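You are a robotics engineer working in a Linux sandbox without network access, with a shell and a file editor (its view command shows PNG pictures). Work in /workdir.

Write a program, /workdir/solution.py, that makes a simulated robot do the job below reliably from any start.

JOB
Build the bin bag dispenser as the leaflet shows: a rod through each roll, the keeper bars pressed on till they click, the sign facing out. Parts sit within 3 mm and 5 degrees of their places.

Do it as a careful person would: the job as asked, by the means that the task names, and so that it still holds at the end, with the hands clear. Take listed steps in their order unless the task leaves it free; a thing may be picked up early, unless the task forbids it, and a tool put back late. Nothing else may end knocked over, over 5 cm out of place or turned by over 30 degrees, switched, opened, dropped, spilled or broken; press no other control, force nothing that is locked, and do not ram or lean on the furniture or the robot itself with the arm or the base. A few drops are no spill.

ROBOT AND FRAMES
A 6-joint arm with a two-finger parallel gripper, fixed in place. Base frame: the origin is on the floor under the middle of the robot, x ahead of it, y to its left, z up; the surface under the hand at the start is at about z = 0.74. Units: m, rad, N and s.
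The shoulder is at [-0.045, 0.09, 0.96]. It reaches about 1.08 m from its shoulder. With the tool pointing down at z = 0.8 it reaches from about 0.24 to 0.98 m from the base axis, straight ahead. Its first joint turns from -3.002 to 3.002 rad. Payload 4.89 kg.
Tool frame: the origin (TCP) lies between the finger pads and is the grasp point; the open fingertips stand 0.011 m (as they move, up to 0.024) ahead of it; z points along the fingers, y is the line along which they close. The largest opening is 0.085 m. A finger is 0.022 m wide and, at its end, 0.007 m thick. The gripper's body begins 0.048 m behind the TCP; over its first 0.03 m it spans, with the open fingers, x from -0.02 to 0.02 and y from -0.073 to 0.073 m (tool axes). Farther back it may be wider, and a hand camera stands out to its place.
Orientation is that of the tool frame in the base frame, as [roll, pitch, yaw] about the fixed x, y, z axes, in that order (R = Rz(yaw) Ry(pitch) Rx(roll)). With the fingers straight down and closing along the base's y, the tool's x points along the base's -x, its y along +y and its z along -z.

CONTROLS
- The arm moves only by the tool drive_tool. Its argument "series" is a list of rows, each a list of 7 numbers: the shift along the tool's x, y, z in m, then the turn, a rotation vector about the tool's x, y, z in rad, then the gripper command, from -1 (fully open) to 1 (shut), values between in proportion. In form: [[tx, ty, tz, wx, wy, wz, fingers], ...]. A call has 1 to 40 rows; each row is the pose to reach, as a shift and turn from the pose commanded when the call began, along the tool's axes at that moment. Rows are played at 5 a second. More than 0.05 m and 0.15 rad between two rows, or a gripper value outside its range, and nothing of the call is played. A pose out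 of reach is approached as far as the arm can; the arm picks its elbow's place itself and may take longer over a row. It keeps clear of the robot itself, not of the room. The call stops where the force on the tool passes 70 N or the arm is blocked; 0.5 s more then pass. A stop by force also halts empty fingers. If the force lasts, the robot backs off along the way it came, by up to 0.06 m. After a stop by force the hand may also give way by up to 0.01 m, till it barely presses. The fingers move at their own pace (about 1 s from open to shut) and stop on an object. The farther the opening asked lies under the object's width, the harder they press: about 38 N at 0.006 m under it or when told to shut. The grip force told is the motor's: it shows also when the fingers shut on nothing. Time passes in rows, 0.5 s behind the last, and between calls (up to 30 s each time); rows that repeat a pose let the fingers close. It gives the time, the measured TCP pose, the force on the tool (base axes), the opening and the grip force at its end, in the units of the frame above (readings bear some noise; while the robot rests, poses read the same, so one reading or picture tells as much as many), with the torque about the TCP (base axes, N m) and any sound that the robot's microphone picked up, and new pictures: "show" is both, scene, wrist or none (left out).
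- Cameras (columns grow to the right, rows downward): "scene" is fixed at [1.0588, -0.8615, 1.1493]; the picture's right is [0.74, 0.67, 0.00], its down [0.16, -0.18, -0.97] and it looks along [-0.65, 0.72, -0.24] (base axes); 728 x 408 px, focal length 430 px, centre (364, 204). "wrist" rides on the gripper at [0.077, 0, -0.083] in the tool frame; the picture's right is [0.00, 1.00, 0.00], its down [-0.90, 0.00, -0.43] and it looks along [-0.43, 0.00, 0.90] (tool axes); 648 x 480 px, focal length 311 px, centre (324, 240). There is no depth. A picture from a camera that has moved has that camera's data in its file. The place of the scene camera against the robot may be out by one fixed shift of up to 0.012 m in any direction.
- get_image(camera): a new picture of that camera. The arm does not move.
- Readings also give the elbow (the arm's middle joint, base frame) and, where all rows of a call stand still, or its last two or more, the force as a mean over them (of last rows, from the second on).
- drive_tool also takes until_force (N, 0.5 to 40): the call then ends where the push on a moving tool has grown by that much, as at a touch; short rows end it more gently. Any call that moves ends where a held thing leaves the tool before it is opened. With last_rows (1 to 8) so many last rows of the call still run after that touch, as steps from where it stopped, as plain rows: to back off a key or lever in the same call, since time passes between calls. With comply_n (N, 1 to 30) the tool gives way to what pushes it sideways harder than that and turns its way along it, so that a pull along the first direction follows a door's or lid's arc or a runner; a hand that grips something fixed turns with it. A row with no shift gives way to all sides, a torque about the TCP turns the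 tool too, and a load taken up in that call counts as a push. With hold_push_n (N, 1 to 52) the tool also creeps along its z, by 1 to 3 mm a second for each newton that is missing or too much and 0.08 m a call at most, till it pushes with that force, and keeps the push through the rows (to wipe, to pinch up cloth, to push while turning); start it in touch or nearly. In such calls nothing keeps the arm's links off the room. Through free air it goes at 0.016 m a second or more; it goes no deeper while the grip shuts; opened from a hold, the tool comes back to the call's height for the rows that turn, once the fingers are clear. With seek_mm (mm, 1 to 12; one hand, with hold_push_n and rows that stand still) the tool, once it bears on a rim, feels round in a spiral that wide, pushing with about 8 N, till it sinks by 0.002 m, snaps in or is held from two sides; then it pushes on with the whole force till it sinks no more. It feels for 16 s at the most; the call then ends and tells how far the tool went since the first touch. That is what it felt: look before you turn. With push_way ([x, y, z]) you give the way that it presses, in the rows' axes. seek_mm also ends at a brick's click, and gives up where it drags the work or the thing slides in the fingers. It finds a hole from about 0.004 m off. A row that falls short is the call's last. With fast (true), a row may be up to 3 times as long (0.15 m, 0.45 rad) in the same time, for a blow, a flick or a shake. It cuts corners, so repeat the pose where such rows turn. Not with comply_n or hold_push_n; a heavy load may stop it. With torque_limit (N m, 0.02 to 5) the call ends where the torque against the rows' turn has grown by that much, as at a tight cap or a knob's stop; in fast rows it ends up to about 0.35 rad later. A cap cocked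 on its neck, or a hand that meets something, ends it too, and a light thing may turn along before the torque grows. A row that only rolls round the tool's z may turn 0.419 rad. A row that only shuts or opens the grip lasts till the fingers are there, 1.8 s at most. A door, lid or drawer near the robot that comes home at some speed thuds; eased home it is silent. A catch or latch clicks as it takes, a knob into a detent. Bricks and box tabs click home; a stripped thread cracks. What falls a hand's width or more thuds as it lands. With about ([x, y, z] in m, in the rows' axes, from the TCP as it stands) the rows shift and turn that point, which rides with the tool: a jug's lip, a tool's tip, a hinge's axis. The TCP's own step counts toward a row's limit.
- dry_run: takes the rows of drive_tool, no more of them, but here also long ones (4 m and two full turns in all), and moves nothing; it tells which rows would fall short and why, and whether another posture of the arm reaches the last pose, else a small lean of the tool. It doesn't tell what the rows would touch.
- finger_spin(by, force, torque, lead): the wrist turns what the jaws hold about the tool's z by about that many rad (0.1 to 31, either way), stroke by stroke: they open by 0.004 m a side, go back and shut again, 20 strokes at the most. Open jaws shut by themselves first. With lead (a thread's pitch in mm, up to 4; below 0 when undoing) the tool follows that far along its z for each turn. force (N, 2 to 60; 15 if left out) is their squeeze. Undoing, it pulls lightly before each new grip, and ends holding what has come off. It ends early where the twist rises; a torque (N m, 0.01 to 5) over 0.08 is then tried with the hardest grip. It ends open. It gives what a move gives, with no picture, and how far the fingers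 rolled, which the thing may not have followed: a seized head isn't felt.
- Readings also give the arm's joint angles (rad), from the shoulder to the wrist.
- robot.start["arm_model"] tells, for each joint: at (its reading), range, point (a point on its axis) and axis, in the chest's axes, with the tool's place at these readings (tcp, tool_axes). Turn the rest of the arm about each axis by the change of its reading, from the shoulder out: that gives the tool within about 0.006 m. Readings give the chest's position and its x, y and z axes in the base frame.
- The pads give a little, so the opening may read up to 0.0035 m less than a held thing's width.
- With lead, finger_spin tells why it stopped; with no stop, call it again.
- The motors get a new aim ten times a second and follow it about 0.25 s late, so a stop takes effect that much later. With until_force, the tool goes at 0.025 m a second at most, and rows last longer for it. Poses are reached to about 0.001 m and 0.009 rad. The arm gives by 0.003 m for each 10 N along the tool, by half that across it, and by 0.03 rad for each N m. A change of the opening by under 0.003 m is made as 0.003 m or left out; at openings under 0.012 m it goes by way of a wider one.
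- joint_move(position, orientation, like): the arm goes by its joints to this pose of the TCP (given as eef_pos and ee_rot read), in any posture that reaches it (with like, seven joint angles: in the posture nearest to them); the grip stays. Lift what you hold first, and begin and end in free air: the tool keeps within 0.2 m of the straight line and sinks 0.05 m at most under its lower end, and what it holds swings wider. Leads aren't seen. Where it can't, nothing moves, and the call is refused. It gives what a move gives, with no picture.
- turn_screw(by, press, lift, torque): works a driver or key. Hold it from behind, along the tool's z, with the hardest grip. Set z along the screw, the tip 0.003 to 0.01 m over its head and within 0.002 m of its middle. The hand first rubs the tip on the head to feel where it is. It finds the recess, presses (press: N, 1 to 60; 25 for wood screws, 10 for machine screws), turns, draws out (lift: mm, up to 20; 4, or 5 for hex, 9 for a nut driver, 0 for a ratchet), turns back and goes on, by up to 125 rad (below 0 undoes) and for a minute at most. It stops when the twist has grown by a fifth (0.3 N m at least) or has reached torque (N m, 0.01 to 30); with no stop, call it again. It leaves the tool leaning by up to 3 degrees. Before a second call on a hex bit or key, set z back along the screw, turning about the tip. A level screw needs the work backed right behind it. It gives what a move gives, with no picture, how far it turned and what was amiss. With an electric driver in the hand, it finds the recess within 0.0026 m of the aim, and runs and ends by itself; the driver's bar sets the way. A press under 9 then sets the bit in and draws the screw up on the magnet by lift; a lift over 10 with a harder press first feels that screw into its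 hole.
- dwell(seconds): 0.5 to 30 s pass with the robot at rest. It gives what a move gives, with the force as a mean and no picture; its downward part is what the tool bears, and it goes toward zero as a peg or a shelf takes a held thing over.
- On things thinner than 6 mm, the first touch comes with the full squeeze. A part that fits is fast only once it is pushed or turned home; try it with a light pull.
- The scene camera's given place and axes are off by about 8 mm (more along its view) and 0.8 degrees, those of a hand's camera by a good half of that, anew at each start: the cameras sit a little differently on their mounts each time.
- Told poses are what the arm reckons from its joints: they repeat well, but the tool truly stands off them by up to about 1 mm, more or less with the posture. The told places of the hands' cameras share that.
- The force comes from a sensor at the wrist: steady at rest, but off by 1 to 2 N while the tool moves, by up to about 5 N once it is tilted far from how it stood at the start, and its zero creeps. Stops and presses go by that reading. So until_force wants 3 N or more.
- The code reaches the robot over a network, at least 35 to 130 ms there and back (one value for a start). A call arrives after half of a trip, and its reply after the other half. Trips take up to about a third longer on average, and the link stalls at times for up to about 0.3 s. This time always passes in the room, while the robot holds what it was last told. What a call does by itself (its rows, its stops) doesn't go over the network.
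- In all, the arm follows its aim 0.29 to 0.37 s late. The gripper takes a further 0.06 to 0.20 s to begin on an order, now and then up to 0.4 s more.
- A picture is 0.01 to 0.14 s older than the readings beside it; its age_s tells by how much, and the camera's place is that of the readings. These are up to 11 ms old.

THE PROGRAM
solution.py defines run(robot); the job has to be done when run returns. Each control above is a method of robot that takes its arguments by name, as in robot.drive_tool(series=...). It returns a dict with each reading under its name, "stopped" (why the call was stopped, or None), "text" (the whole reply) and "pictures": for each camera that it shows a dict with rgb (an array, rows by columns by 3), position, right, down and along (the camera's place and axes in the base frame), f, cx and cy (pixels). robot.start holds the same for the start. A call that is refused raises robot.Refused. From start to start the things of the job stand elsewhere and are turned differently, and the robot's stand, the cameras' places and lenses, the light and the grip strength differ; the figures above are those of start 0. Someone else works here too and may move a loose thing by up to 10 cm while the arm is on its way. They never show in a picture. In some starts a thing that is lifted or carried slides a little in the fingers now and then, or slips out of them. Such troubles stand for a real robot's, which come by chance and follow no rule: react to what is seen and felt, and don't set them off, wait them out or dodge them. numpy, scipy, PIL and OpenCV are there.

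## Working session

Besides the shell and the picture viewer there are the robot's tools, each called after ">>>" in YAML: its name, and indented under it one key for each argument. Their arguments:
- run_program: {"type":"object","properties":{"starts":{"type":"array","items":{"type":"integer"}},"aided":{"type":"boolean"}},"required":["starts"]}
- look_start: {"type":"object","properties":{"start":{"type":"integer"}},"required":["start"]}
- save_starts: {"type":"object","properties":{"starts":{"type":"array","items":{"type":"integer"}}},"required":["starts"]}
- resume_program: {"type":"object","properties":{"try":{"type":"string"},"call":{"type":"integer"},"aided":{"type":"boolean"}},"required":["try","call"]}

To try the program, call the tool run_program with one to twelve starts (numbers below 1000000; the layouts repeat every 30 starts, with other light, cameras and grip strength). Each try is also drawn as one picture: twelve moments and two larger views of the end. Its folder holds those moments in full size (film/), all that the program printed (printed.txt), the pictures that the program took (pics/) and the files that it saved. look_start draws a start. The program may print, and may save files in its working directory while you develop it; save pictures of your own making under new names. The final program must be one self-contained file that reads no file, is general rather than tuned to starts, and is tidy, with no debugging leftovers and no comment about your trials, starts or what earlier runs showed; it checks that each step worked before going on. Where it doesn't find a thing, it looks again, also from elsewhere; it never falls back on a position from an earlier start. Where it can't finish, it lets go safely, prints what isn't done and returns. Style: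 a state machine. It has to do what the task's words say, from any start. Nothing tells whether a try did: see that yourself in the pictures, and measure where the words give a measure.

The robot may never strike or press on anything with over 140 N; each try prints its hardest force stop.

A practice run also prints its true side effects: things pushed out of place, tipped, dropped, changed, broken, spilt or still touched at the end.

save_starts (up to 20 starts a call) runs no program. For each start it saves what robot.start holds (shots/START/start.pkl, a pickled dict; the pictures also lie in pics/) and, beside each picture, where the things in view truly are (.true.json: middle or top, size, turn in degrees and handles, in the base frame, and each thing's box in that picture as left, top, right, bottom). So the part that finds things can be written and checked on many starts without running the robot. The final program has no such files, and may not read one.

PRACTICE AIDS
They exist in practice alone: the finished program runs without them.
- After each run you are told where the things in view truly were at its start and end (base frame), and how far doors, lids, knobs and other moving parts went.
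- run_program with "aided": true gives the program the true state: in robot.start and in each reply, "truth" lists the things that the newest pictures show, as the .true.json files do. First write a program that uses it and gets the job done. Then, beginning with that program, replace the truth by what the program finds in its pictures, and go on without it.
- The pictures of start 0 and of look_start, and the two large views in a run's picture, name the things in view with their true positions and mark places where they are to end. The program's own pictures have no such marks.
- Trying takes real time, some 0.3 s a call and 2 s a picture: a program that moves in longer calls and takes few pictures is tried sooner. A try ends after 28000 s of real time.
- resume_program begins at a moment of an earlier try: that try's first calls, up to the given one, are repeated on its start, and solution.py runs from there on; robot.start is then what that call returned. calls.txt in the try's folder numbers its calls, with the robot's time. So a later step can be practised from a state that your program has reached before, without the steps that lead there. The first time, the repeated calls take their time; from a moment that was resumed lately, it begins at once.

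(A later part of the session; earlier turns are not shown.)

```bash
cd /workdir; cat src/h_job.py
```

```text
# ---------------------------------------------------------------- the job

class State(Enum):
    SURVEY = "find the parts"
    PLATE = "stand a side plate in its channel"
    LAY = "lay a roll in the rack"
    THREAD = "thread a rod into the roll"
    CENTRE = "push the rod through the roll"
    HANG = "hang the roll in its notches"
    TRIM = "centre the hung roll and its rod"
    KEEPER = "press a keeper bar on"
    SIGN = "stand the sign in its slot"
    CLEAR = "bring a part into the open"
    TIP = "tip a keeper bar onto its groove"
    UPEND = "stand a fallen part on its end"
    SHELVE = "put the sign back in the rack"
    INSPECT = "check the dispenser"
    RECOVER = "get clear"
    SEEK = "look for what is lost"
    END = "end"


class Job(Worker):
    """The state machine. Each state does one step, checks it, and returns the state that follows."""

    ATTEMPTS = 12
    NUDGES = (0, 0), (0, 0), (0.0018, 0), (-0.0018, 0), (0, 0.0018), (0, -0.0018)

    def __init__(self, robot):
        super().__init__(robot)
        self.done = self.bench.done
        self.surveyed = False
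        self.setback = None      # the latest one
        self.kept = None         # a part that has stayed in the hand through one setback
        self.searches = Counter()        # how often each lost thing has been looked for in vain

    def run(self):
        handlers = {State.SURVEY: self.survey, State.PLATE: self.fit_plate, State.LAY: self.lay_roll,
                    State.THREAD: self.thread_rod, State.CENTRE: self.centre_rod, State.HANG: self.hang_roll,
                    State.TRIM: self.trim_roll, State.KEEPER: self.press_keeper, State.SIGN: self.fit_sign,
                    State.CLEAR: self.bring_clear, State.TIP: self.tip_keeper, State.UPEND: self.upend,
                    State.SHELVE: self.shelve, State.INSPECT: self.inspect, State.RECOVER: self.recover,
                    State.SEEK: self.seek_lost}
        visits, state = Counter(), self.next_state()
        while state is not State.END:
            step = state, len(self.done)
            visits[step] += 1
            if visits[step] > self.ATTEMPTS * (2 if state in (State.RECOVER, State.SEEK) else 1):
                break
            try:
                state = handlers[state]()
            except (Setback, ArithmeticError, ValueError, cv2.error) as setback:
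                if str(setback) != str(self.setback):
                    print(f"Setback while trying to {state.value}: {setback}.")
                self.setback = setback
                state = State.CLEAR if isinstance(setback, HemmedIn) else State.RECOVER
        self.finish()

    def next_state(self):
        """The leaflet's first step that is not done."""
        bench = self.bench
        if not self.surveyed:
            return State.SURVEY
        if self.to_seek():
            return State.SEEK
        if self.first_open(bench.plates):
            return State.PLATE
        if roll := self.first_open(bench.rolls):
            rod = self.rod_in(roll)
            if rod and roll.carrier is bench.base:
                return State.TRIM
            if rod and abs(rod.local.p[1]) < 0.002 and not rod.tumbled:
                return State.HANG
            if roll.carrier is not bench.rack or abs(roll.local.p[1]) > 0.045 and not self.pilot.load:
                return State.LAY
            return State.CENTRE if rod else State.THREAD
        if self.first_open(bench.keepers):
            return State.KEEPER
        return State.INSPECT if bench.sign in self.done else State.SIGN

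    def to_seek(self):
        """A lost thing that is worth looking for now; a held roll would hide the small ones."""
        lost = (thing for thing in self.bench.parts if thing.lost and thing is not self.bench.leaflet)
        blinkered = self.pilot.load in self.bench.rolls
        return next((thing for thing in lost if self.searches[thing] < 3 and not (thing.width and blinkered)), None)

    def first_open(self, parts):
        return next((part for part in parts if part not in self.done), None)

    def rod_in(self, roll):
        return next((rod for rod in self.bench.rods if rod.carrier is roll and not rod.lost), None)

    # ------------------------------------------------------------ survey

    def survey(self):
        bench, pilot = self.bench, self.pilot
        for azimuths, middle, reach in ((FAN, FAN_MIDDLE, FAN_REACH), (WIDE_FAN, (0.15, 0.0), 1.0)):
            shots = self.scan(azimuths)
            pilot.camera.learn_grey([picture for picture, _ in shots])
            bench.front = front_edge(self.views(shots))
            if bench.find(self.views(shots), bench.base, middle, reach, slack=3.0):
                self.calibrate(shots)
                views = self.views(shots)
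                for thing in bench.parts:
                    if thing.lost or thing is bench.base:
                        bench.find(views, thing, middle, reach)
                bench.calibrate(views, WIDE[1:], View.of_fingers(shots, pilot.camera))
            if not any(thing.lost for thing in bench.parts):
                break
        if missing := [thing.name for thing in bench.parts if thing.lost and thing is not bench.leaflet]:
            raise Setback("not seen: " + ", ".join(missing))
        self.surveyed = True
        return self.next_state()

    def calibrate(self, shots):
        """Adds pictures of the base from several sides, and finds from them how the camera sits on its mount."""
        bench, pilot, found = self.bench, self.pilot, self.bench.base.pose
        centre = bench.base.centre
        sides = (1.5, 0.40, 0.0), (0.0, 0.38, 0.25), (-1.5, 0.40, -0.25), (-2.5, 0.42, -0.1)
        poses = [pilot.aimed_at(centre, distance, heading_of(centre) + swing, lean) for swing, distance, lean in sides]
        shots += self.shots_from([pose.at_height(max(pose.p[2], TABLE_Z + 0.3)) for pose in poses])
        views = self.views(shots)
        for fingers in (View.of_fingers(shots, pilot.camera), None):
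            bench.calibrate(views, (20, 14, 11) + WIDE, fingers)
            if sum(bench.borne_out([view], bench.base) for view in views[-4:]) >= 3:
                pilot.camera.mask_margin = 3
                return
            pilot.camera.error, bench.base.pose = Pose(), found
        raise Setback("the pictures of the base do not agree")

    # ------------------------------------------------------------ side plates, keeper bars and the sign

    def free_channels(self):
        taken = [np.sign(plate.local.p[0]) for plate in self.bench.plates if plate in self.done]
        return [side * CHANNEL_X for side in BOTH_WAYS if side not in taken]

    def bare_plate(self):
        bench = self.bench
        return next(p for p in bench.plates if not any(k.carrier is p for k in bench.keepers if k in self.done))

    def places(self, part):
        """The (cost, pose) pairs of where a flat part may end."""
        base = self.bench.base.pose
        if part is self.bench.sign:
            return [(0, base @ flat(0, SIGN_SLOT_Y, FLOOR, math.pi / 2))]
        if part in self.bench.plates:
            poses = [base @ flat(x, 0, FLOOR) for x in self.free_channels()]
        else:
            plate = self.bare_plate().pose
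            poses = [Pose(plate @ (0, 0, PLATE_H - KEEPER_SKIRT), upright(plate).R)]
        return [(0, turned_round(pose, way)) for pose, way in product(poses, BOTH_WAYS)]

    def edge_grip(self, part, places):
        """The least trouble with which a flat part goes from its upper edge to one of the places, and that grip."""
        aside, depth = {"side plate": (0.036, 0.022), "keeper bar": (0.036, 0.0115), "sign": (0.0, 0.013)}[part.name]
        frame = part.plumb if part.upended else part.pose       # the fingers tip a part that leans in its slot upright
        top, grips = frame @ Pose((0, 0, part.shape.hi[2])), []
        wide = part.width + 0.016 + 2.3 * np.linalg.norm(frame @ part.shape.middle - part.centre)
        for way, lean, end in product(BOTH_WAYS, np.arange(-4, 5) * 0.15, (-1, 1)[:1 + bool(aside)]):
            pose = straddle(top, end * way * aside, depth - 0.008 * abs(lean), part.width, way, lean)
            cost = 3 * max(abs(lean), math.acos(np.clip(-pose.R[2, 2], -1, 1))) + 3 * (end > 0)
            grips.append((cost, Grip(pose, wide)))
        opening = part.width + 0.01
        return self.best_grip(part, grips, lambda in_hand: self.choose_place(in_hand, places, opening, [part])[0])

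    def fetch_flat(self, part):
        """Takes a flat part by its upper edge; tells whether it can be had so."""
        if self.pilot.load:
            return abs(part.local.R[1, 0]) > 0.9 and part.local.R[2, 2] < 0
        if part is self.bench.sign:
            if abs(part.pose.R[2, 0]) > 0.4:
                return False
            self.read_sign()
        elif part in self.bench.keepers and part.tumbled:
            self.read_keeper(part)
        else:
            self.locate(part)
        _, grip = self.edge_grip(part, self.places(part))
        if grip:
            self.take(part, grip)
        return grip is not None

    def insert(self, holder, places, entry, force):
        """Pushes the held part down into or onto its holder, which it enters by `entry`."""
        arm, part = self.arm, self.pilot.load
        opening, heights = self.spanned(part) + 0.01, (entry + 0.1, entry + 0.012)
        tight = part is self.bench.sign and holder is self.bench.base
        for across, along in self.NUDGES:
            place = self.bring(holder, places, opening, heights) @ part.local
            aim = place.moved(across * place.R[:, 0] + along * np.cross(UP, place.R[:, 0]))
            if not tight:
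                arm.move(raised(aim @ part.local.inv(), entry + 0.004))
            if not tight or self.hook_in(aim, entry):
                arm.sounds.clear()
                arm.feel(raised(aim @ part.local.inv(), -0.01 - 0.0003 * force), force, 0.0025)
                if self.clicked() or self.is_down(place, entry):
                    self.let_go(holder, opening, place)
                    return
            arm.move(raised(arm.aim, entry + 0.003), 0.008)
            heights = heights[-1:]
        raise Setback(f"the {part.name} does not go home")

    def hook_in(self, place, entry):
        """Dips a corner of the held sign into its slot, feels for the floor and the slot's end, and lowers the rest.

        Tells whether both were felt, and then takes from them how the sign sits in the fingers.
        """
        arm, sign = self.arm, self.bench.sign
        side = -math.copysign(1, sign.local.R[0, 1])
        corner = Pose((0, side * SIGN_HALF, 0))

        def dipped(inset, height, dip=0.12):
            offset = Pose((across, -side * inset, height), turn((-side * dip, 0, 0)))
            return place @ corner @ offset @ (sign.local @ corner).inv()

        def reached():
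            return ((place @ corner).inv() @ arm.aim @ sign.local @ corner).p * (1, -side, 1)

        rim = entry
        for across in vec(0, 1, -1, 2, -2, 0) * 0.0008:
            arm.move(dipped(0.008, entry + 0.012), 0.01)
            if arm.feel(dipped(0.008, -0.006), 4, 0.002):
                return False
            if (floor := reached()[2]) < rim - 0.005:
                break
            rim = max(rim, floor)
        else:
            return False
        arm.move(dipped(0.008, floor + 0.002), rest=0)
        if arm.feel(dipped(-0.008, floor + 0.002), 3.5, 0.0008):
            return False
        end = reached()[1] - 0.0006
        arm.feel(dipped(end, floor + 0.002, 0), 8, 0.0015)
        sign.local = dipped(end, floor, 0).inv() @ place
        return True

    def is_down(self, place, entry):
        """Tells whether the held part has sunk to its place, both by the hand's height and as it is seen."""
        part = self.pilot.load
        view = self.pilot.look()
        middle = (part.centre - place @ part.shape.middle)[2]
        self.measure_load(view)
        highest = (part.pose @ part.shape.corners - place @ part.shape.corners)[:, 2].max()
        return middle < 0.36 * entry and highest < 0.55 * entry

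    def clicked(self):
        return any(word in sound for sound in self.arm.sounds for word in ("snap", "click"))

    def seated(self, part):
        """Looks at a flat part on the base from the side, and tells whether all of it is in one of its places."""
        bench = self.bench
        face = self.near_face(part) if part in bench.plates else -part.pose.R[:, 0]
        view, before = self.locate(part, heading_of(-face), 0.3, face), part.local
        fit([view], bench.scene, [Freedom(part, SUNK, Pose(part.centre, part.pose.R))], WIDE)
        if part.local.p[2] < FLOOR - 0.001:
            part.local = before
        corners = part.pose @ part.shape.corners
        offs = [(np.abs(corners - place @ part.shape.corners).max(), place) for _, place in self.places(part)]
        off, place = min(offs, key=itemgetter(0))
        if off < 0.0035 and bench.borne_out([view], part):
            part.pose = place
            self.done.add(part)
        return part in self.done

    def fit_plate(self):
        base, plate = self.bench.base, self.first_open(self.bench.plates)
        if plate.carrier is not base or not self.seated(plate):
            if not self.fetch_flat(plate):
                return State.UPEND
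            self.insert(base, lambda: self.places(plate), CHANNEL_TOP - FLOOR, 14)
        return self.next_state()

    def press_keeper(self):
        keeper, plate = self.first_open(self.bench.keepers), self.bare_plate()
        if not self.pilot.load:
            self.locate(self.bench.base)
        if not self.fetch_flat(keeper):
            return State.TIP
        self.insert(plate, lambda: self.places(keeper), KEEPER_SKIRT, 30)
        for along in (0, 0.07, -0.07):
            if not self.clicked():
                self.push_down(keeper, along, 35)
        if not self.clicked():
            raise Setback("the keeper bar did not click")
        self.done.add(keeper)
        return self.next_state()

    def read_keeper(self, keeper):
        """Locates a keeper bar that has tumbled, and finds which way up it is.

        Its underside has the dark groove, its sides a faint seam, and its top is plain.
        """
        def line(pose, unseen):
            keeper.pose = pose
            lines = [view.groove(keeper, self.bench.scene) for view in views]
            return max((depth for depth in lines if depth is not None), default=unseen)

        across = upright(keeper.pose)
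        views = [self.locate(keeper, across.yaw, 0.26, way * across.R[:, 0]) for way in BOTH_WAYS]
        poses = [keeper.flipped(0, quarter * math.pi / 2, 0) for quarter in range(4)]
        merits = [line(pose, 0.15) - line(poses[k - 2], 0.0) + 0.015 * pose.R[2, 2] for k, pose in enumerate(poses)]
        keeper.pose = poses[np.argmax(merits)]

    def push_down(self, part, along, force):
        """Presses on the top of a part with the shut fingertips."""
< truncated lines 308-470 >
....bench.astray:
                choices = ((0, 0.4, -0.4, 0.8, -0.8), (0, 0.35, -0.35, 0.7, -0.7, 1.0, -1.0),
                           (0, 0.035, -0.035, 0.068, -0.068), (depth, 0.004, -0.002))
            return [(3 * abs(lean) + 3 * abs(tilt) + 30 * abs(along) + 300 * (depth - reach),
                     Grip(straddle(upright(roll.pose), along, reach, roll.width, way, lean, tilt), opening))
                    for way, lean, tilt, along, reach in product(BOTH_WAYS, *choices)]
        frame = Pose(roll.centre, STANDING.R)
        return [(3 * abs(lean - 0.72) + 0.3 * (way < 0) + 40 * (0.032 - below),
                 Grip(straddle(frame, below - ROLL_HALF, 0.014, roll.width, way, way * lean, tilt), opening))
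                for way, lean, below, tilt in product(BOTH_WAYS, (0.6, 0.72, 0.85, 1.0), (0.032, 0.022),
                                                      np.radians(np.arange(0, 360, 10)))]

    @staticmethod
    def towards_hand(in_hand):
        """A round part's pose in the hand, turned about its own axis so that its z axis is on the hand's side."""
        return upright(in_hand, -UP)

    def fetch_roll(self, roll, places, openings, depth):
        """Takes a roll with a grip that suits the places; `openings` are those for taking it and for letting go."""
        @lru_cache(None)
        def onward(key):
            in_hand = Pose(key[:3], np.reshape(key[3:], (3, 3)))
            return self.choose_place(in_hand, places(), openings[1], self.bench.group(roll))[0]

        def key_of(in_hand):
            pose = self.towards_hand(in_hand)
            return tuple(np.r_[pose.p, pose.R.ravel()].round(3) + 0.0)

        self.take(roll, self.choose_grip(roll, self.roll_grips(roll, openings[0], depth), lambda p: onward(key_of(p))))

    def lay_roll(self):
        bench, arm, roll = self.bench, self.arm, self.first_open(self.bench.rolls)

        def cradled(shift):
            return bench.rack.pose @ flat(-RACK_PITCH / 2, shift, CRADLE_Z)

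        def places():
            return [(2 * abs(tilt) + costs[shift], turned_round(tilted(cradled(shift), tilt), way))
                    for way, tilt, shift in product(BOTH_WAYS, (0, 0.25, -0.25, 0.5, -0.5), costs)]

        costs = {shift: 30 * abs(shift) + min(self.choose_hold(roll, cradled(shift))[0], 20)
                 for shift in (0, 0.02, -0.02, 0.035, -0.035)}
        if not self.pilot.load:
            self.locate(roll, distance=0.4)
            self.fetch_roll(roll, places, (0.07, 0.062), 0.012)
        roll.local = self.towards_hand(roll.local)
        goal = self.bring(bench.rack, places, 0.062, (0.14,))
        self.pilot.travel(self.above(goal, 0.035))
        arm.feel(raised(goal, -0.008), 4.5)
        self.pilot.track()
        lying = bench.rack.pose.inv() @ roll.pose
        self.let_go(bench.rack, 0.062, turned_round(cradled(lying.p[1]), lying.R[1, 1]))
        self.locate(roll)
        return self.next_state()

    @staticmethod
    def stroke_length(in_hand):
        """How far a rod that is held so goes into a roll before the fingers come near that."""
        return ROD_HALF + in_hand.p[0] / in_hand.R[0, 1] - 0.019

    def choose_stroke(self, lying, in_hand, ignore):
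        """The side and tilt from which the held rod goes best into a roll that is lying at this pose.

        Returns the trouble and a frame in the roll's mouth whose y axis points into the bore.
        """
        def trouble(mouth):
            poses = [mouth @ Pose((0, depth - ROD_HALF, 0)) @ in_hand.inv()
                     for depth in np.linspace(-0.02, self.stroke_length(in_hand), 4)]
            return self.pilot.trouble(poses + [raised(poses[0], 0.04), raised(poses[-1], 0.03)], 0.02, ignore)

        mouths = []
        for way in BOTH_WAYS:
            mouth = turned_round(upright(lying), way) @ Pose((0, -ROLL_HALF, 0))
            might_tip = abs((self.bench.rack.pose.inv() @ mouth.p)[1]) > 0.108
            risk = 5 * might_tip + self.bench.over_edge(mouth @ (0, -ROD_HALF, 0))
            mouths += [(risk + 1.5 * abs(tilt), tilted(mouth, tilt)) for tilt in np.radians(np.arange(-70, 71, 10))]
        return cheapest(mouths, trouble)

    def choose_hold(self, roll, lying):
        """The trouble of threading such a roll, and how far behind the rod's middle and at what lean to hold it then.

        The hand leans so that its camera sees the bore.
        """
        def trouble(hold):
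            in_hand = straddle(Pose(), -hold[0], 0.008, 2 * ROD_R, 1, hold[1]).inv()
            return self.choose_stroke(lying, in_hand, self.bench.group(roll))[0]

        return cheapest([(60 * (0.036 - behind) + 5 * (0.52 - lean), (behind, lean))
                         for behind, lean in product((0.036, 0.021), (0.52, 0.44))], trouble)

    def fetch_rod(self, roll):
        bench = self.bench
        rods = [rod for rod in bench.rods if rod.known and not rod.threaded]
        rods.sort(key=lambda rod: rod.carrier is not bench.astray)
        if not rods:
            raise Setback("there is no rod to be had")
        self.locate(bench.root(rods[0]))
        behind, lean = self.choose_hold(roll, roll.pose)[1] or (0.021, 0.44)

        def trouble(choice):
            rod, grip = choice
            return self.pilot.trouble([raised(grip.pose, height) for height in (0, 0.03, HOVER)], grip.opening, [rod])

        choices = [(2 * abs(tilt) + 250 * (0.01 - depth) + 6 * (depth < 0.004),
                    (rod, Grip(straddle(upright(rod.pose), -way * behind, depth, rod.width, way, lean, tilt), 0.022)))
                   for rod, way, depth, tilt in product(rods, BOTH_WAYS, (0.01, 0.008, 0.006, 0.004, 0.002),
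                                                        (0, 0.12, -0.12, 0.35, -0.35, 0.6, -0.6))
                   if bench.root(rod) is bench.root(rods[0])]
        _, choice = cheapest(choices, trouble)
        first = [(cost, grip) for cost, (rod, grip) in choices if rod is rods[0]]
        self.take(*choice or (rods[0], self.choose_grip(rods[0], first, lambda in_hand: 0)))

    def thread_rod(self):
        bench, arm, roll = self.bench, self.arm, self.first_open(self.bench.rolls)
        if not self.pilot.load:
            self.fetch_rod(roll)
        rod = self.pilot.load
        rod.local = self.towards_hand(turned_round(rod.local, -rod.local.R[0, 1]))
        self.locate(roll)
        _, mouth = self.choose_stroke(roll.pose, rod.local, [roll, rod])
        if mouth is None:
            raise Setback("there is no room to thread the rod")

        def inside(depth):
            return mouth @ Pose((0, depth - ROD_HALF, 0)) @ rod.local.inv()

        self.pilot.travel(inside(-0.02))
        for depth in (-0.014, -0.008):
            arm.move(inside(depth))
            view = self.look()
            self.measure_load(view)
        if evidence([view], bench.scene, roll).colour < 0.4:
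            raise Setback(f"the {roll.name} is not in front of the rod")
        arm.move(inside(-0.005))
        rod.berths[1:] = [(roll, roll.pose.inv() @ upright(Pose(roll.centre, mouth.R)) @ Pose((0, 0, -ROLL_SAG)))]
        for depth in (0.025, 0.06):
            if not arm.feel(inside(depth), 6) or self.pushed_along(roll, (depth - 0.004) * mouth.R[:, 1]):
                arm.move(inside(-0.02), 0.01)
                raise Setback("the rod missed the bore")
        depth = self.stroke_length(rod.local)
        goal = inside(depth)
        arm.feel(goal, 8)
        rod.put_on(roll, upright(mouth).moved(arm.aim.p - goal.p) @ Pose((0, depth - ROD_HALF, -ROLL_SAG)))
        rod.tumbled = False
        arm.grip(0.022)
        self.withdraw()
        return self.next_state()

    def pushed_along(self, roll, shift):
        """Tells whether a new view shows the roll shifted by so much, rather than where it was."""
        pushed = self.pilot.look().favour(roll, self.bench.scene, roll.pose.moved(shift)) > 0.7
        roll.pose = roll.pose.moved(pushed * shift)
        return pushed

    def centre_rod(self):
        """Pushes the rod to the middle of its roll; from both ends if it is not known how far it sticks out."""
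        roll = self.first_open(self.bench.rolls)
        rod = self.rod_in(roll)
        first, pushed = math.copysign(1, rod.local.p[1]), None
        self.locate(roll)
        for side in (first, -first)[:1 + rod.tumbled]:
            if self.push_rod(rod, upright(turned_round(roll.pose, side)) @ Pose((0, 0, -ROLL_SAG))):
                pushed = rod.pose
                self.locate(roll)
                rod.pose = pushed
            elif side * rod.local.p[1] > 0.012:
                raise Setback("there is no room to push the rod")
        rod.tumbled = False
        return self.next_state() if pushed else State.HANG

    def push_rod(self, rod, centred):
        """Pushes a rod, with the edge of the shut fingers, till its end towards +y is no farther out than at this pose.

        Tells whether there was room for that.
        """
        arm, pilot = self.arm, self.pilot

        def touching(offset, way, tilt):
            return straddle(centred, ROD_HALF + FINGER_HALF + offset, 0.012, 0, way, 0, tilt)

        def trouble(stroke):
            start = touching(*stroke)
            return pilot.trouble([start, raised(start, 0.04), touching(0, *stroke[1:])], 0, [rod])

        out = max((centred.inv() @ rod.centre)[1], 0)
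        margins = (0.06, 0.04, 0.025, 0.012) if rod.tumbled else (0.025, 0.012) if out > 0.005 else (0.012, 0.007)
        _, stroke = cheapest([(2 * abs(tilt) + (way < 0) - 100 * margin, (out + margin, way, tilt))
                              for margin, way, tilt in product(margins, BOTH_WAYS, (0, 0.3, -0.3, 0.6, -0.6))], trouble)
        if stroke is None:
            return False
        pilot.travel(self.above(touching(*stroke), 0.04), 0.0)
        if not arm.feel(touching(*stroke), 4):
            rod.pose, rod.tumbled = centred @ Pose((0, stroke[0], 0)), True
            raise Setback("the rod sticks out farther than was thought")
        free = arm.feel(touching(0, *stroke[1:]), 8)
        rod.pose = centred @ Pose((0, (centred.inv() @ arm.pose.p)[1] - ROD_HALF - FINGER_HALF, 0))
        arm.move(arm.aim.moved(0.008 * centred.R[:, 1]), rest=0)
        self.withdraw()
        if not free:
            raise Setback("the rod does not slide")
        return True

    def hung(self, roll):
        """The pose of a roll that hangs in its place."""
        notch = NOTCH_PITCH * (1 - self.bench.rolls.index(roll))
        return self.bench.base.pose @ flat(0, notch, ROD_Z - ROLL_SAG, math.pi / 2)

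    def hang_roll(self):
        bench, arm, roll = self.bench, self.arm, self.first_open(self.bench.rolls)
        rod = self.rod_in(roll)

        def places():
            return [(0, turned_round(self.hung(roll), way)) for way in BOTH_WAYS]

        if not self.pilot.load:
            self.locate(roll)
            self.fetch_roll(roll, places, (0.062, 0.058), 0.009)
        roll.local, rod.pose = self.towards_hand(roll.local), rod.pose
        clear = PLATE_H - NOTCH_FLOOR + 2 * ROLL_SAG
        goal = self.bring(bench.base, places, 0.058, (clear + 0.1, clear + 0.04))
        arm.move(raised(goal, clear + 0.005))
        if not arm.feel(raised(goal, ROLL_SAG + 0.001), 5):
            raise Setback("the rod does not go into its notches")
        if arm.feel(raised(goal, -0.008), 4, 0.002):
            bench.lose(rod)
            raise Setback(f"there is no rod in the {roll.name}")
        place = goal @ roll.local
        self.let_go(bench.base, 0.058, place)
        rod.pose = place @ Pose((0, 0, ROLL_SAG))
        self.done.discard(rod)
        return self.next_state()

    def trim_roll(self):
        """Evens the ends of a hung rod, and slides its roll along it if that is not in the middle then."""
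        bench, roll = self.bench, self.first_open(self.bench.rolls)
        rod = self.rod_in(roll)
        if rod not in self.done:
            self.locate(bench.base)
            for side in BOTH_WAYS:
                self.push_rod(rod, turned_round(self.hung(roll), side) @ Pose((0, 0, ROLL_SAG)))
            self.done.add(rod)
        facing = bench.base.pose.yaw + math.pi / 2
        self.locate(roll, facing if abs(wrap(facing - heading_of(roll.centre))) < 2 else facing + math.pi)
        if abs(roll.local.p[0]) < 0.0014:
            self.done.add(roll)
        else:
            shift = -roll.local.p[0] * bench.base.pose.R[:, 0]
            self.grasp(roll, self.choose_grip(roll, self.roll_grips(roll, 0.06, 0.006), lambda in_hand: 0))
            lifted = raised(self.arm.aim, ROLL_SAG)
            self.arm.follow([lifted, lifted.moved(shift), lifted.moved(shift), self.arm.aim.moved(shift)])
            self.arm.grip(0.058)
            self.withdraw()
            roll.pose = roll.pose.moved(shift)
        rod.pose = self.hung(roll) @ Pose((0, 0, ROLL_SAG))
        return self.next_state()

    # ------------------------------------------------------------ checking, recovering and ending

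    def inspect(self):
        bench = self.bench
        views = [self.locate(bench.base, bench.base.pose.yaw + swing) for swing in (math.pi / 2, 0)]
        for part in self.done - set(bench.rods):
            if evidence(views, bench.scene, part, slack=3.0).sides < 0.4:
                self.done.discard(part)
        return State.END

    def recover(self):
        """Draws the hand back, and sets down a part that it cannot go on with."""
        bench, arm, load = self.bench, self.arm, self.pilot.load
        if load and not self.holds(load):
            self.pilot.track()
            bench.lose(load)
        if not self.pilot.load and arm.asked == 0:
            arm.grip(min(arm.opening + 0.01, Arm.FULL_OPENING))
        if arm.pose.p[2] < TABLE_Z + 0.18:
            self.withdraw()
        if self.pilot.load and (load is self.kept or not bench.confirm_held(self.pilot.look(), load)):
            self.put_back()
        self.kept = self.pilot.load
        return self.next_state()

    def seek_lost(self):
        thing = self.to_seek()
        self.seek(thing, 0.5 * self.searches[thing])
        self.searches[thing] = self.searches[thing] + 1 if thing.lost else 0
        return self.next_state()

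    def finish(self):
        """Leaves the hand empty, open and high up, and says what is not done."""
        bench, pilot = self.bench, self.pilot
        try:
            if pilot.load and self.holds(pilot.load):
                self.put_back()
            pilot.travel(pilot.kinematics.drawn_in(self.arm.aim.at_height(TABLE_Z + 0.35)), Arm.FULL_OPENING)
        except Setback as setback:
            print(f"The hand is not clear: {setback}.")
        wanted = [*bench.plates, *bench.rolls, *bench.keepers, bench.sign]
        missing = [part.name for part in wanted if part not in self.done]
        print("Not done: " + ", ".join(missing) + "." if missing else "The dispenser is built.")


def run(robot):
    Job(robot).run()
```

```bash
cd /workdir; cp /tmp/solution_050.py solution.py; sed -n 305,472p src/h_job.py
```

```text
    def push_down(self, part, along, force):
        """Presses on the top of a part with the shut fingertips."""
        top = part.pose @ Pose((0, 0, part.shape.hi[2]))
        _, pose = cheapest([(0, straddle(top, along, 0, 0, way)) for way in BOTH_WAYS],
                           lambda pose: self.pilot.trouble([pose, raised(pose, 0.03)], 0, [part]))
        if pose is None:
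            raise Setback(f"there is no room to press on the {part.name}")
        self.pilot.travel(self.above(pose, 0.03), 0.0)
        self.arm.move(raised(pose, 0.012))
        self.arm.feel(raised(pose, -0.006 - 0.0003 * force), force, 0.0025)
        self.withdraw()

    def fit_sign(self):
        base, sign = self.bench.base, self.bench.sign
        if sign.carrier is base and sign.tumbled:
            self.read_sign()
        if sign.carrier is not base or not self.seated(sign):
            if not self.fetch_flat(sign):
                return State.SHELVE if sign.on_end and not self.pilot.load else State.UPEND
            self.insert(base, lambda: self.places(sign), SIGN_SLOT_TOP - FLOOR, 12)
        return self.next_state()

    def read_sign(self):
        """Locates the sign and makes sure on which of its faces, and which way up, its print is."""
        sign = self.bench.sign
        for _ in range(2):
            view = self.locate(sign, heading_of(sign.pose.R[:, 0]), 0.3, -sign.pose.R[:, 0])
            for _ in range(2):
                if view.blue_field(sign, self.bench.scene) > 0.12:
                    sign.tumbled = False
                    return
                sign.pose = sign.flipped(math.pi, 0, 0)
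            sign.pose = sign.flipped(0, 0, math.pi)
        raise Setback("the print on the sign cannot be made out")

    # ------------------------------------------------------------ parts that have fallen over

    def bring_clear(self):
        """Carries or slides the part that was found hemmed in to where the fingers can get round it."""
        bench, part, trouble_at = self.bench, self.setback.part, self.setback.trouble
        if part.on_end or part.carrier not in (bench.table, bench.astray):
            return State.RECOVER
        if part not in bench.plates or not self.carry_clear(part, trouble_at):
            self.slide(part, *self.choose_slide(part, trouble_at))
        return State.RECOVER

    def carry_clear(self, plate, trouble_at):
        """Takes a lying side plate by a tooth, the fingertips in its notches, onto the base; tells whether it can."""
        up, opening = math.copysign(1, plate.pose.R[2, 0]), TOOTH + 0.005
        spots = [self.bench.base.pose @ flat(x, 0, FLOOR + plate.width / 2, yaw)
                 for x, yaw in product((0, 0.025, -0.025), (0, math.pi))]
        lying = [tilted(spot, -up * math.pi / 2) @ Pose(-plate.shape.middle) for spot in spots]
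        places = [(trouble_at(pose), pose.moved(0.004 * UP)) for pose in lying]
        teeth = [plate.pose @ Pose((up * plate.width / 2, y, NOTCH_FLOOR + 0.015), np.roll(EYE, 1, 0) * (up, 1, up))
                 for y in span(NOTCH_PITCH / 2)]
        grips = [(4 * abs(lean) + 500 * (0.007 - bite),
                  Grip(straddle(tooth, 0, bite - FINGER_HALF * math.sin(abs(lean)), TOOTH, way, lean), opening))
                 for tooth, way, lean, bite in product(teeth, BOTH_WAYS, (0, 0.2, -0.2), (0.007, 0.005))]
        trouble, grip = self.best_grip(plate, grips, lambda held: self.choose_place(held, places, opening, [plate])[0])
        if trouble < 40:
            self.take(plate, grip)
            self.set_down(places, opening)
        return trouble < 40

    def tip_keeper(self):
        """Takes a keeper bar by the rim that is uppermost, and sets it down on its groove or on an edge.

        From that edge it falls onto its groove or, if it lay upside down, onto its side.
        """
        keeper, opening = self.first_open(self.bench.keepers), KEEPER_H + 0.004
        tilts = [(cost, way * tilt) for (cost, tilt), way in product(((0, 0), (3, 0.59), (30, 2.18)), BOTH_WAYS)]
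        places = self.free_places(keeper, keeper.centre, tilts)

        def onward(in_hand):
            return self.choose_place(in_hand, places, opening, [keeper])[0]

        if not self.pilot.load:
            grips = []
            for quarter, way, lean in product(range(4), BOTH_WAYS, (0, 0.3, -0.3, 0.6, -0.6)):
                top = tilted(Pose(keeper.centre, keeper.pose.R), quarter * math.pi / 2) @ Pose((0, 0, KEEPER_H / 2))
                pose = straddle(top, -way * 0.01, 0.0045 - 0.006 * abs(lean), KEEPER_H, way, lean)
                grips.append((6 * abs(lean) + 10 * (1 - top.R[2, 2]), Grip(pose, KEEPER_H + 0.012)))
            self.take(keeper, self.choose_grip(keeper, grips, onward))
        self.set_down(places, opening)
        return State.RECOVER

    @staticmethod
    def end_grips(part):
        """Leaning grips towards an end of a flat part, across whichever of its faces the fingers can get at."""
        grips = []
        for quarter, way, lean, aside, bite in product(range(4), BOTH_WAYS, (0.6, 0.45, 0.3, -0.6), (0.036, 0.054),
                                                       (0.014, 0.009, 0.0052, 0.004, 0.0032)):
            frame = tilted(Pose(part.centre, part.pose.R), quarter * math.pi / 2)
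            width, height = 2 * part.shape.half[[2, 0] if quarter % 2 else [0, 2]]
            pose = straddle(frame @ Pose((0, 0, height / 2 - bite + 0.0115 * math.sin(abs(lean)))),
                            -np.sign(lean) * way * aside, 0, width, way, lean)
            cost = 2 * abs(lean - 0.55) + 20 * aside + 3 * (1 - frame.R[2, 2])
            cost += 1500 * max(0, 0.006 - bite) - 100 * bite
            grips.append((cost, Grip(pose, width + 0.013)))
        return grips

    def stands(self, part):
        """Where a flat part can stand on its end and then be taken by its upper edge.

        Returns the holder, how far the part enters it, and (cost, pose on the holder) pairs.
        """
        bench, before, stands = self.bench, part.local, []
        if part is bench.sign:
            holder, slots, floor, top, onward = bench.rack, (-RACK_PITCH, 0), RACK_FLOOR, RIB_TOP, self.shelves()
        else:
            holder, slots, floor, top, onward = bench.base, self.free_channels(), FLOOR, CHANNEL_TOP, self.places(part)
        for x, yaw, way in product(slots, (0, math.pi), BOTH_WAYS):
            stand = flat(x, 0, floor + part.shape.hi[1], yaw) @ Pose(R=turn((way * math.pi / 2, 0, 0)))
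            stand, troubles = stand @ Pose(-part.shape.middle), []
            part.pose = holder.pose @ stand
            for _ in range(1 + (part is bench.sign and part.tumbled)):       # till it is read, either edge may be up
                troubles.append(min(self.edge_grip(part, onward)[0], 30))
                part.pose = part.flipped(0, math.pi, 0)
            stands.append((sum(troubles), stand))
        part.local = before
        return holder, top - floor, stands

    def upend(self):
        """Stands a flat part on its end, where the fingers can change their grip for one on its upper edge."""
        bench = self.bench
        part = self.first_open(bench.flats)
        holder, entry, stands = self.stands(part)

        def places():
            return [(cost, holder.pose @ stand) for cost, stand in stands]

        def onward(in_hand):
            return self.choose_place(in_hand, places(), part.width_along(in_hand.R[1]) + 0.01, [part])[0]

        if not self.pilot.load:
            self.take(part, self.choose_grip(part, self.end_grips(part), onward))
        self.insert(holder, places, entry, 10 if part in bench.plates else 5)
        part.put_on(bench.astray)
        return self.next_state()

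    def shelves(self):
        return [(0, turned_round(self.bench.rack.pose @ flat(x, 0, RACK_FLOOR), way))
                for x, way in product((-RACK_PITCH, 0), BOTH_WAYS)]

    def shelve(self):
        """Turns the sign from its end onto its lower edge, as its slot has no room for a hand that leans."""
        bench, sign = self.bench, self.bench.sign
        _, grip = self.edge_grip(sign, self.shelves())
        if grip is None:
            return State.UPEND
        self.take(sign, grip)
        self.insert(bench.rack, self.shelves, RIB_TOP - RACK_FLOOR, 5)
        sign.put_on(bench.astray)
        return self.next_state()

    # ------------------------------------------------------------ rolls and rods

    def roll_grips(self, roll, opening, depth):
        """Slanting grips near the top of a standing roll, or grips from above on a lying one.

        A fallen roll may be hemmed in, so it may also be taken near an end or with the fingertips alone.
        """
        if not roll.on_end:
            choices = (0, 0.2, -0.2, 0.4, -0.4), (0, 0.35, -0.35), (0,), (depth,)
            if roll.carrier is self.bench.astray:
                choices = ((0, 0.4, -0.4, 0.8, -0.8), (0, 0.35, -0.35, 0.7, -0.7, 1.0, -1.0),
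                           (0, 0.035, -0.035, 0.068, -0.068), (depth, 0.004, -0.002))
```

```bash
cd /workdir; cat src/g_worker.py
```

```text
# ---------------------------------------------------------------- handling parts

Grip = namedtuple("Grip", "pose opening")

HOVER = 0.06
FAN, WIDE_FAN = (5, 30, 55, 80), (-70, -45, -20, 5, 30, 55, 80, 105, 130)
FAN_MIDDLE, FAN_REACH = (0.42, 0.45), 0.62


class HemmedIn(Setback):
    """There is no room to take a part; `trouble(pose)` tells how hard that would be if it lay elsewhere."""

    def __init__(self, part, trouble):
        super().__init__(f"there is no room to take the {part.name}")
        self.part, self.trouble = part, trouble


def near(a, b):
    return np.linalg.norm(a.p - b.p) < 0.008 and abs(a.R[:, 1] @ b.R[:, 1]) > 0.998


class Worker:
    """Finds, takes, carries and lets go of parts."""

    def __init__(self, robot):
        self.bench = Bench()
        self.pilot = Pilot(robot, self.bench)
        self.arm = self.pilot.arm
        self.slides = []         # from where, and which way, parts have been dragged

    # ------------------------------------------------------------ looking

    def scan(self, azimuths):
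        """Pictures of the table from two rings of places round the robot."""
        poses = [Pose(level(azimuth) * radius + UP * (TABLE_Z + rise), hand_axes(azimuth, lean))
                 for way, radius, rise, lean in ((1, 0.54, 0.45, -0.15), (-1, 0.74, 0.42, 0.3))
                 for azimuth in np.radians(azimuths[::way])]
        return self.shots_from(poses)

    def shots_from(self, poses):
        reachable = map(self.pilot.kinematics.drawn_in, poses)
        return [(self.arm.picture(), self.arm.opening) for _ in self.pilot.tour(reachable)]

    def views(self, shots):
        return [View(picture, opening, self.pilot.camera) for picture, opening in shots]

    def seek(self, thing, swing):
        """Looks for a lost thing round its last place, then all over the table; `swing` varies the views."""
        find = self.bench.find_again if thing.width else self.bench.find
        centre, nearby = thing.centre, thing.tumbled and not thing.round      # a flat part stays where it fell
        for distance, reach in ((0.4, 0.22), (0.52, 0.28 if nearby else 0.4)):
            views = [self.pilot.look() for _ in self.pilot.tour(self.pilot.ring(centre, distance, swing))]
            if len(views) > 1 and find(views, thing, centre, reach):
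                return
        area = (centre, 0.28) if nearby else (FAN_MIDDLE, FAN_REACH)
        find(self.views(self.scan(np.add(FAN, 12 * swing))), thing, *area)

    def look(self):
        """A new view; gives up the step if it shows that something on the table has been moved."""
        view = self.pilot.look()
        gone = self.bench.gone(view)
        for thing in gone:
            self.bench.lose(thing)
        if gone:
            raise Setback("no longer in its place: " + ", ".join(thing.name for thing in gone))
        return view

    def locate(self, part, heading=None, distance=0.34, side=None):
        """Looks at a part from above and takes its place from the view, which it returns."""
        bench = self.bench
        if not part.known:
            raise Setback(f"the {part.name} has not been found")
        if side is None and part.upended:
            side = self.near_face(part)
        chain, views = dict.fromkeys([bench.root(part), part]), []
        poses = self.pilot.viewpoints(part, distance, heading_of(part.centre) if heading is None else heading, side)
        if bench.root(part).carrier is bench.astray:        # its height is open, so it takes two views
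            views = [self.look() for _ in islice(self.pilot.tour(poses[1:]), 1)]
        missing = None
        for _ in islice(self.pilot.tour(poses), 2):
            view = self.look()
            missing = next((p for p in chain if not bench.confirm(views + [view], p)), None)
            if missing is None:
                return view
        if missing is None:
            raise Setback(f"there is no way to look at the {part.name}")
        bench.lose(missing)
        raise Setback(f"the {missing.name} is not where it was")

    def near_face(self, part):
        """The normal of the face that a flat part turns to the robot."""
        return part.pose.R[:, 0] * math.copysign(1, (vec(0.3, 0.3, 1.0) - part.centre) @ part.pose.R[:, 0])

    # ------------------------------------------------------------ taking

    @staticmethod
    def short_of(part, pose, distance):
        """Where the open hand is before it comes to a grip: above it, or behind it if a flat part stands on end."""
        return pose.moved(-distance * pose.R[:, 2]) if part.upended else raised(pose, distance)

    def best_grip(self, part, grips, onward):
        """The grip that is easiest both to take and, by `onward(part in hand)`, to go on with, after its trouble."""
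        def trouble(grip):
            in_hand, group = self.squared(part, grip.pose.inv() @ part.pose), self.bench.group(part)
            approach = [self.short_of(part, grip.pose, by) for by in (0, 0.015, 0.03)]
            own = self.pilot.trouble(approach, grip.opening, group)
            if own < math.inf:
                own = max(own, self.pilot.trouble([grip.pose], part.width_along(in_hand.R[1]), group))
            return own + onward(in_hand) if own < math.inf else own

        return cheapest([(cost, grip) for cost, grip in grips if grip.pose.R[2, 2] < -0.25], trouble)

    def choose_grip(self, part, grips, onward):
        def trouble_at(pose):
            part.pose = pose
            moved = [(cost, Grip(pose @ start.inv() @ grip.pose, grip.opening)) for cost, grip in grips]
            least, part.pose = self.best_grip(part, moved, onward)[0], start
            return least

        start, (_, grip) = part.pose, self.best_grip(part, grips, onward)
        if grip is None:
            raise HemmedIn(part, trouble_at)
        return grip

    def above(self, pose, height):
        return self.pilot.kinematics.drawn_in(raised(pose, height))

    def hover(self, part, grip):
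        """Brings the open hand over a part, and makes sure that the part has not been moved meanwhile."""
        bench, located = self.bench, part.pose
        for second_try in (False, True):
            self.pilot.travel(self.pilot.kinematics.drawn_in(self.short_of(part, grip.pose, HOVER)), grip.opening)
            view = self.look()
            root = bench.root(part)
            sharp = bench.confirm([view], root) if root in bench.rods else bench.confirm_as_one(view, root)
            seen = evidence([view], bench.scene, part, slack=4.0)
            if seen.colour > 0.5 and (second_try or sharp and seen.sides > 0.4) and near(part.pose, located):
                return
            self.locate(part)
            if not near(part.pose, located):
                break
        raise Setback(f"the {part.name} is not under the hand")

    def grasp(self, part, grip):
        """Comes down on a part that has been located and shuts the fingers on it."""
        arm, on_part = self.arm, part.pose.inv() @ grip.pose
        self.hover(part, grip)
        goal = grip.pose.moved((part.pose @ on_part).p - grip.pose.p) if part.round else part.pose @ on_part
        arm.move(self.short_of(part, goal, 0.03))
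        if not arm.feel(goal, 7):
            self.pilot.mishaps.append(goal)
            raise Setback(f"the fingers met something on the way down to the {part.name}")
        arm.grip(0.0)
        self.pilot.track()
        if not self.holds(part):
            self.bench.lose(part)
            raise Setback(f"the fingers did not shut on the {part.name}")

    def take(self, part, grip):
        self.grasp(part, grip)
        part.berths = [(part.carrier, part.local)]
        part.put_on(self.bench.hand)
        part.local = self.squared(part, part.local)
        self.withdraw()
        self.measure_load(self.pilot.look())

    @staticmethod
    def squared(part, in_hand):
        """The pose of a part in the hand once the pads have lined it up between them."""
        R, middle = in_hand.R, part.shape.middle
        grip_point = vec(middle[0], in_hand.inv().p[1], middle[2])
        for axis in [1] if part.round else np.argsort(np.abs(R[1]))[:2]:
            R = turn(np.cross(R[:, axis], unit(R[:, axis] * (1, 0, 1)))) @ R
        return Pose((in_hand @ grip_point) * (1, 0, 1) - R @ grip_point, R)

    def spanned(self, part):
        """The width of a part between the pads."""
        return part.width_along(self.bench.hand.pose.R[:, 1] @ part.pose.R)

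    def holds(self, part):
        return -0.0036 < self.arm.opening - self.spanned(part) < 0.003

    def measure_load(self, view):
        """Takes from the view how the held part sits in the fingers."""
        part = self.pilot.load
        if not self.holds(part):
            raise Setback(f"the {part.name} has slipped out")
        if not self.bench.confirm_held(view, part):
            raise Setback(f"the {part.name} sits askew in the fingers")

    # ------------------------------------------------------------ sliding

    def presses(self, part):
        """The (cost, grip) pairs that set the fingertips on top of a lying part, astride it if it is round."""
        frame, opening, presses = upright(Pose(part.centre, part.pose.R)), 0.55 * part.width * part.round, []
        for along in vec(0, 0.4, -0.4, 0.8, -0.8) * part.shape.half[1]:
            height = 0.1 - cast([part], frame @ (0, along, 0.1), -frame.R[:, 2:].T)[0][0] - 0.15 * opening
            presses += [(30 * abs(along) + 3 * abs(lean) + 3 * abs(tilt),
                         Grip(straddle(frame @ Pose(height * UP), along, 0, opening, way, lean, tilt), opening))
                        for way, lean, tilt in product(BOTH_WAYS, (0, 0.4, -0.4, 0.8, -0.8), (0, 0.3, -0.3))]
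        return presses

    def choose_slide(self, part, trouble_at):
        """The level shift after which a part can be had, and how to press on it for that."""
        bench, start, presses = self.bench, part.pose, self.presses(part)
        group, lying = bench.group(part), part.lying(bench.table.pose.p[2])

        def gaps(pose):
            part.pose = pose.moved(0.002 * UP)
            return np.array([part.gap(other, 0.002) for other in bench.scene if other not in group])

        def easiest_press(shift):
            return cheapest(presses, lambda press: self.pilot.trouble(
                [raised(press.pose, 0.03)] + [press.pose.moved(s * shift) for s in (0, 0.5, 1)], press.opening, group))

        def trouble(shift):
            squeeze = max((tight - gaps(start.moved(s * shift))).max() for s in np.linspace(0.1, 1, 10))
            if squeeze > 0.004 or bench.inwards(start @ part.shape.middle + shift) < 0.05:
                return math.inf
            end = (lying if gaps(lying.moved(shift)).min() > 0 else start).moved(shift)      # it drops off its prop
            tried = sum(math.dist(start.p, at) < 0.015 and unit(shift) @ way > 0.8 for at, way in self.slides)
            risk = 1500 * max(squeeze, 0) + 5 * max(map(bench.over_edge, end @ part.shape.corners[::7])) + 10 * tried
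            return risk + easiest_press(shift)[0] + trouble_at(end)

        tight, swings = gaps(start), np.radians([*range(0, 360, 30), -8, 8, 172, 188]) + heading_of(start.R[:, 1])
        _, shift = cheapest([(40 * length, length * level(swing))
                             for length, swing in product((0.03, 0.06, 0.1, 0.14, 0.18), swings)], trouble)
        part.pose = start
        if shift is None:
            raise Setback(f"there is no way to slide the {part.name} clear")
        return shift, easiest_press(shift)[1]

    def slide(self, part, shift, press):
        """Drags a part along under the pressed fingertips; how far it has followed them has to be seen."""
        arm = self.arm
        self.hover(part, press)
        self.slides.append((part.pose.p, unit(shift)))
        if arm.feel(raised(press.pose, -0.012), 5):
            raise Setback(f"the {part.name} is not felt under the fingers")
        arm.follow([arm.aim] * 6 + steps(straight(arm.aim, arm.aim.moved(shift)), 0.005),
                   hold_push_n=7, push_way=(-UP @ arm.aim.R).tolist())
        arm.aim = arm.pose
        part.pose, part.tumbled = part.pose.moved(shift), True
        self.bench.lose(part)
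        self.withdraw()

    # ------------------------------------------------------------ putting down

    def choose_place(self, in_hand, places, opening, ignore):
        """Of (cost, pose) pairs for a held part, the one that is easiest for the hand, with its trouble."""
        def trouble(place):
            tool = place @ in_hand.inv()
            return self.pilot.trouble([tool, raised(tool, 0.015), raised(tool, 0.035)], opening, ignore)

        return cheapest(places, trouble)

    def bring(self, holder, places, opening, heights):
        """Brings the held part over its place on the holder, looking at both from each of the heights.

        `places` gives the (cost, pose) pairs to choose from. Returns the tool pose that puts the part there.
        """
        bench, part, root = self.bench, self.pilot.load, self.bench.root(holder)
        for just_located in (False, True, True):
            _, place = self.choose_place(part.local, places(), opening, bench.group(part))
            if place is None or not holder.known:
                raise Setback(f"there is no room to put the {part.name} down")
            on_holder = holder.pose.inv() @ place
            part.berths[1:] = [(holder, on_holder)]
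            for height in heights:
                self.pilot.travel(self.above(holder.pose @ on_holder @ part.local.inv(), height))
                view, before = self.pilot.look(), holder.centre
                self.measure_load(view)
                there = bench.confirm_as_one(view, root)
                if not there and (just_located or height < heights[0]):          # the load may hide most of it
                    there = sum(0.8 - alike for p in bench.group(root) for alike in view.colours(p, bench.scene)) < 40
                if not there or np.linalg.norm(holder.centre - before) > 0.01:
                    self.locate(root)
                    break
            else:
                return holder.pose @ on_holder @ part.local.inv()
        raise Setback(f"the {holder.name} cannot be made out under the {part.name}")

    def let_go(self, carrier, opening, pose=None):
        """Opens the fingers and draws them clear; the part is then on the carrier."""
        self.pilot.track()
        self.pilot.load.put_on(carrier, pose)
        self.arm.grip(opening)
        self.withdraw()

    def withdraw(self):
        here = self.arm.aim
        self.arm.move(raised(here, 0.03), 0.012, rest=0)
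        self.arm.move(self.above(here, HOVER))
        self.pilot.track()

    def free_places(self, part, middle, tilts):
        """The (cost, pose) pairs of a part that lies free on the table near a point, for these (cost, tilt) pairs."""
        bench, before, places = self.bench, part.local, []
        group = bench.group(part)
        pairs, shifts = list(product(group, (p for p in bench.scene if p not in group))), (0, 0.08, -0.08, 0.16, -0.16)
        for x, y, yaw in product(shifts, shifts, np.radians(np.arange(0, 360, 30))):
            spot = flat(middle[0] + x, middle[1] + y, bench.table.pose.p[2] + 0.004, yaw)
            poses = [resting(part.shape, tilted(spot, tilt) @ Pose(-part.shape.middle), spot.p[2]) for _, tilt in tilts]
            part.pose = poses[0]
            corners = part.pose @ part.shape.corners
            if bench.inwards(corners).min() > 0.01 and all(p.gap(other, 0.02) > 0.015 for p, other in pairs):
                risk = 10 * math.hypot(x, y) + 10 * max(map(bench.over_edge, corners))
                places += [(risk + cost, pose) for (cost, _), pose in zip(tilts, poses)]
        part.local = before
        return places

    def set_down(self, places, opening):
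        """Lowers the held part at one of the places till it touches, and lets go; where it then lies has to be seen."""
        part = self.pilot.load
        _, place = self.choose_place(part.local, places, opening, self.bench.group(part))
        if place is None:
            raise Setback(f"there is no room to put the {part.name} down")
        goal = place @ part.local.inv()
        self.pilot.travel(self.above(goal, 0.05))
        if self.arm.feel(goal.moved(0.004 * UP), 4, 0.003):
            self.arm.feel(goal.moved(-0.008 * UP), 3, 0.001)
        self.let_go(self.bench.astray, opening)
        part.lost = True

    def put_back(self):
        """Sets the held part down where it was taken from or, failing that, on the table."""
        part = self.pilot.load
        carrier, local = part.berths[0]
        berth = carrier.pose @ local
        tilts = [(0, tilt) for tilt in np.radians(np.arange(0, 360, 15 if part.round else 360))]
        places = [(way < 0, tilted(turned_round(berth, way), tilt)) for way, (_, tilt) in product(BOTH_WAYS, tilts)]
        places += [(20 + cost, pose) for cost, pose in self.free_places(part, berth.p, tilts)]
        self.set_down(places, self.spanned(part) + 0.01)
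```

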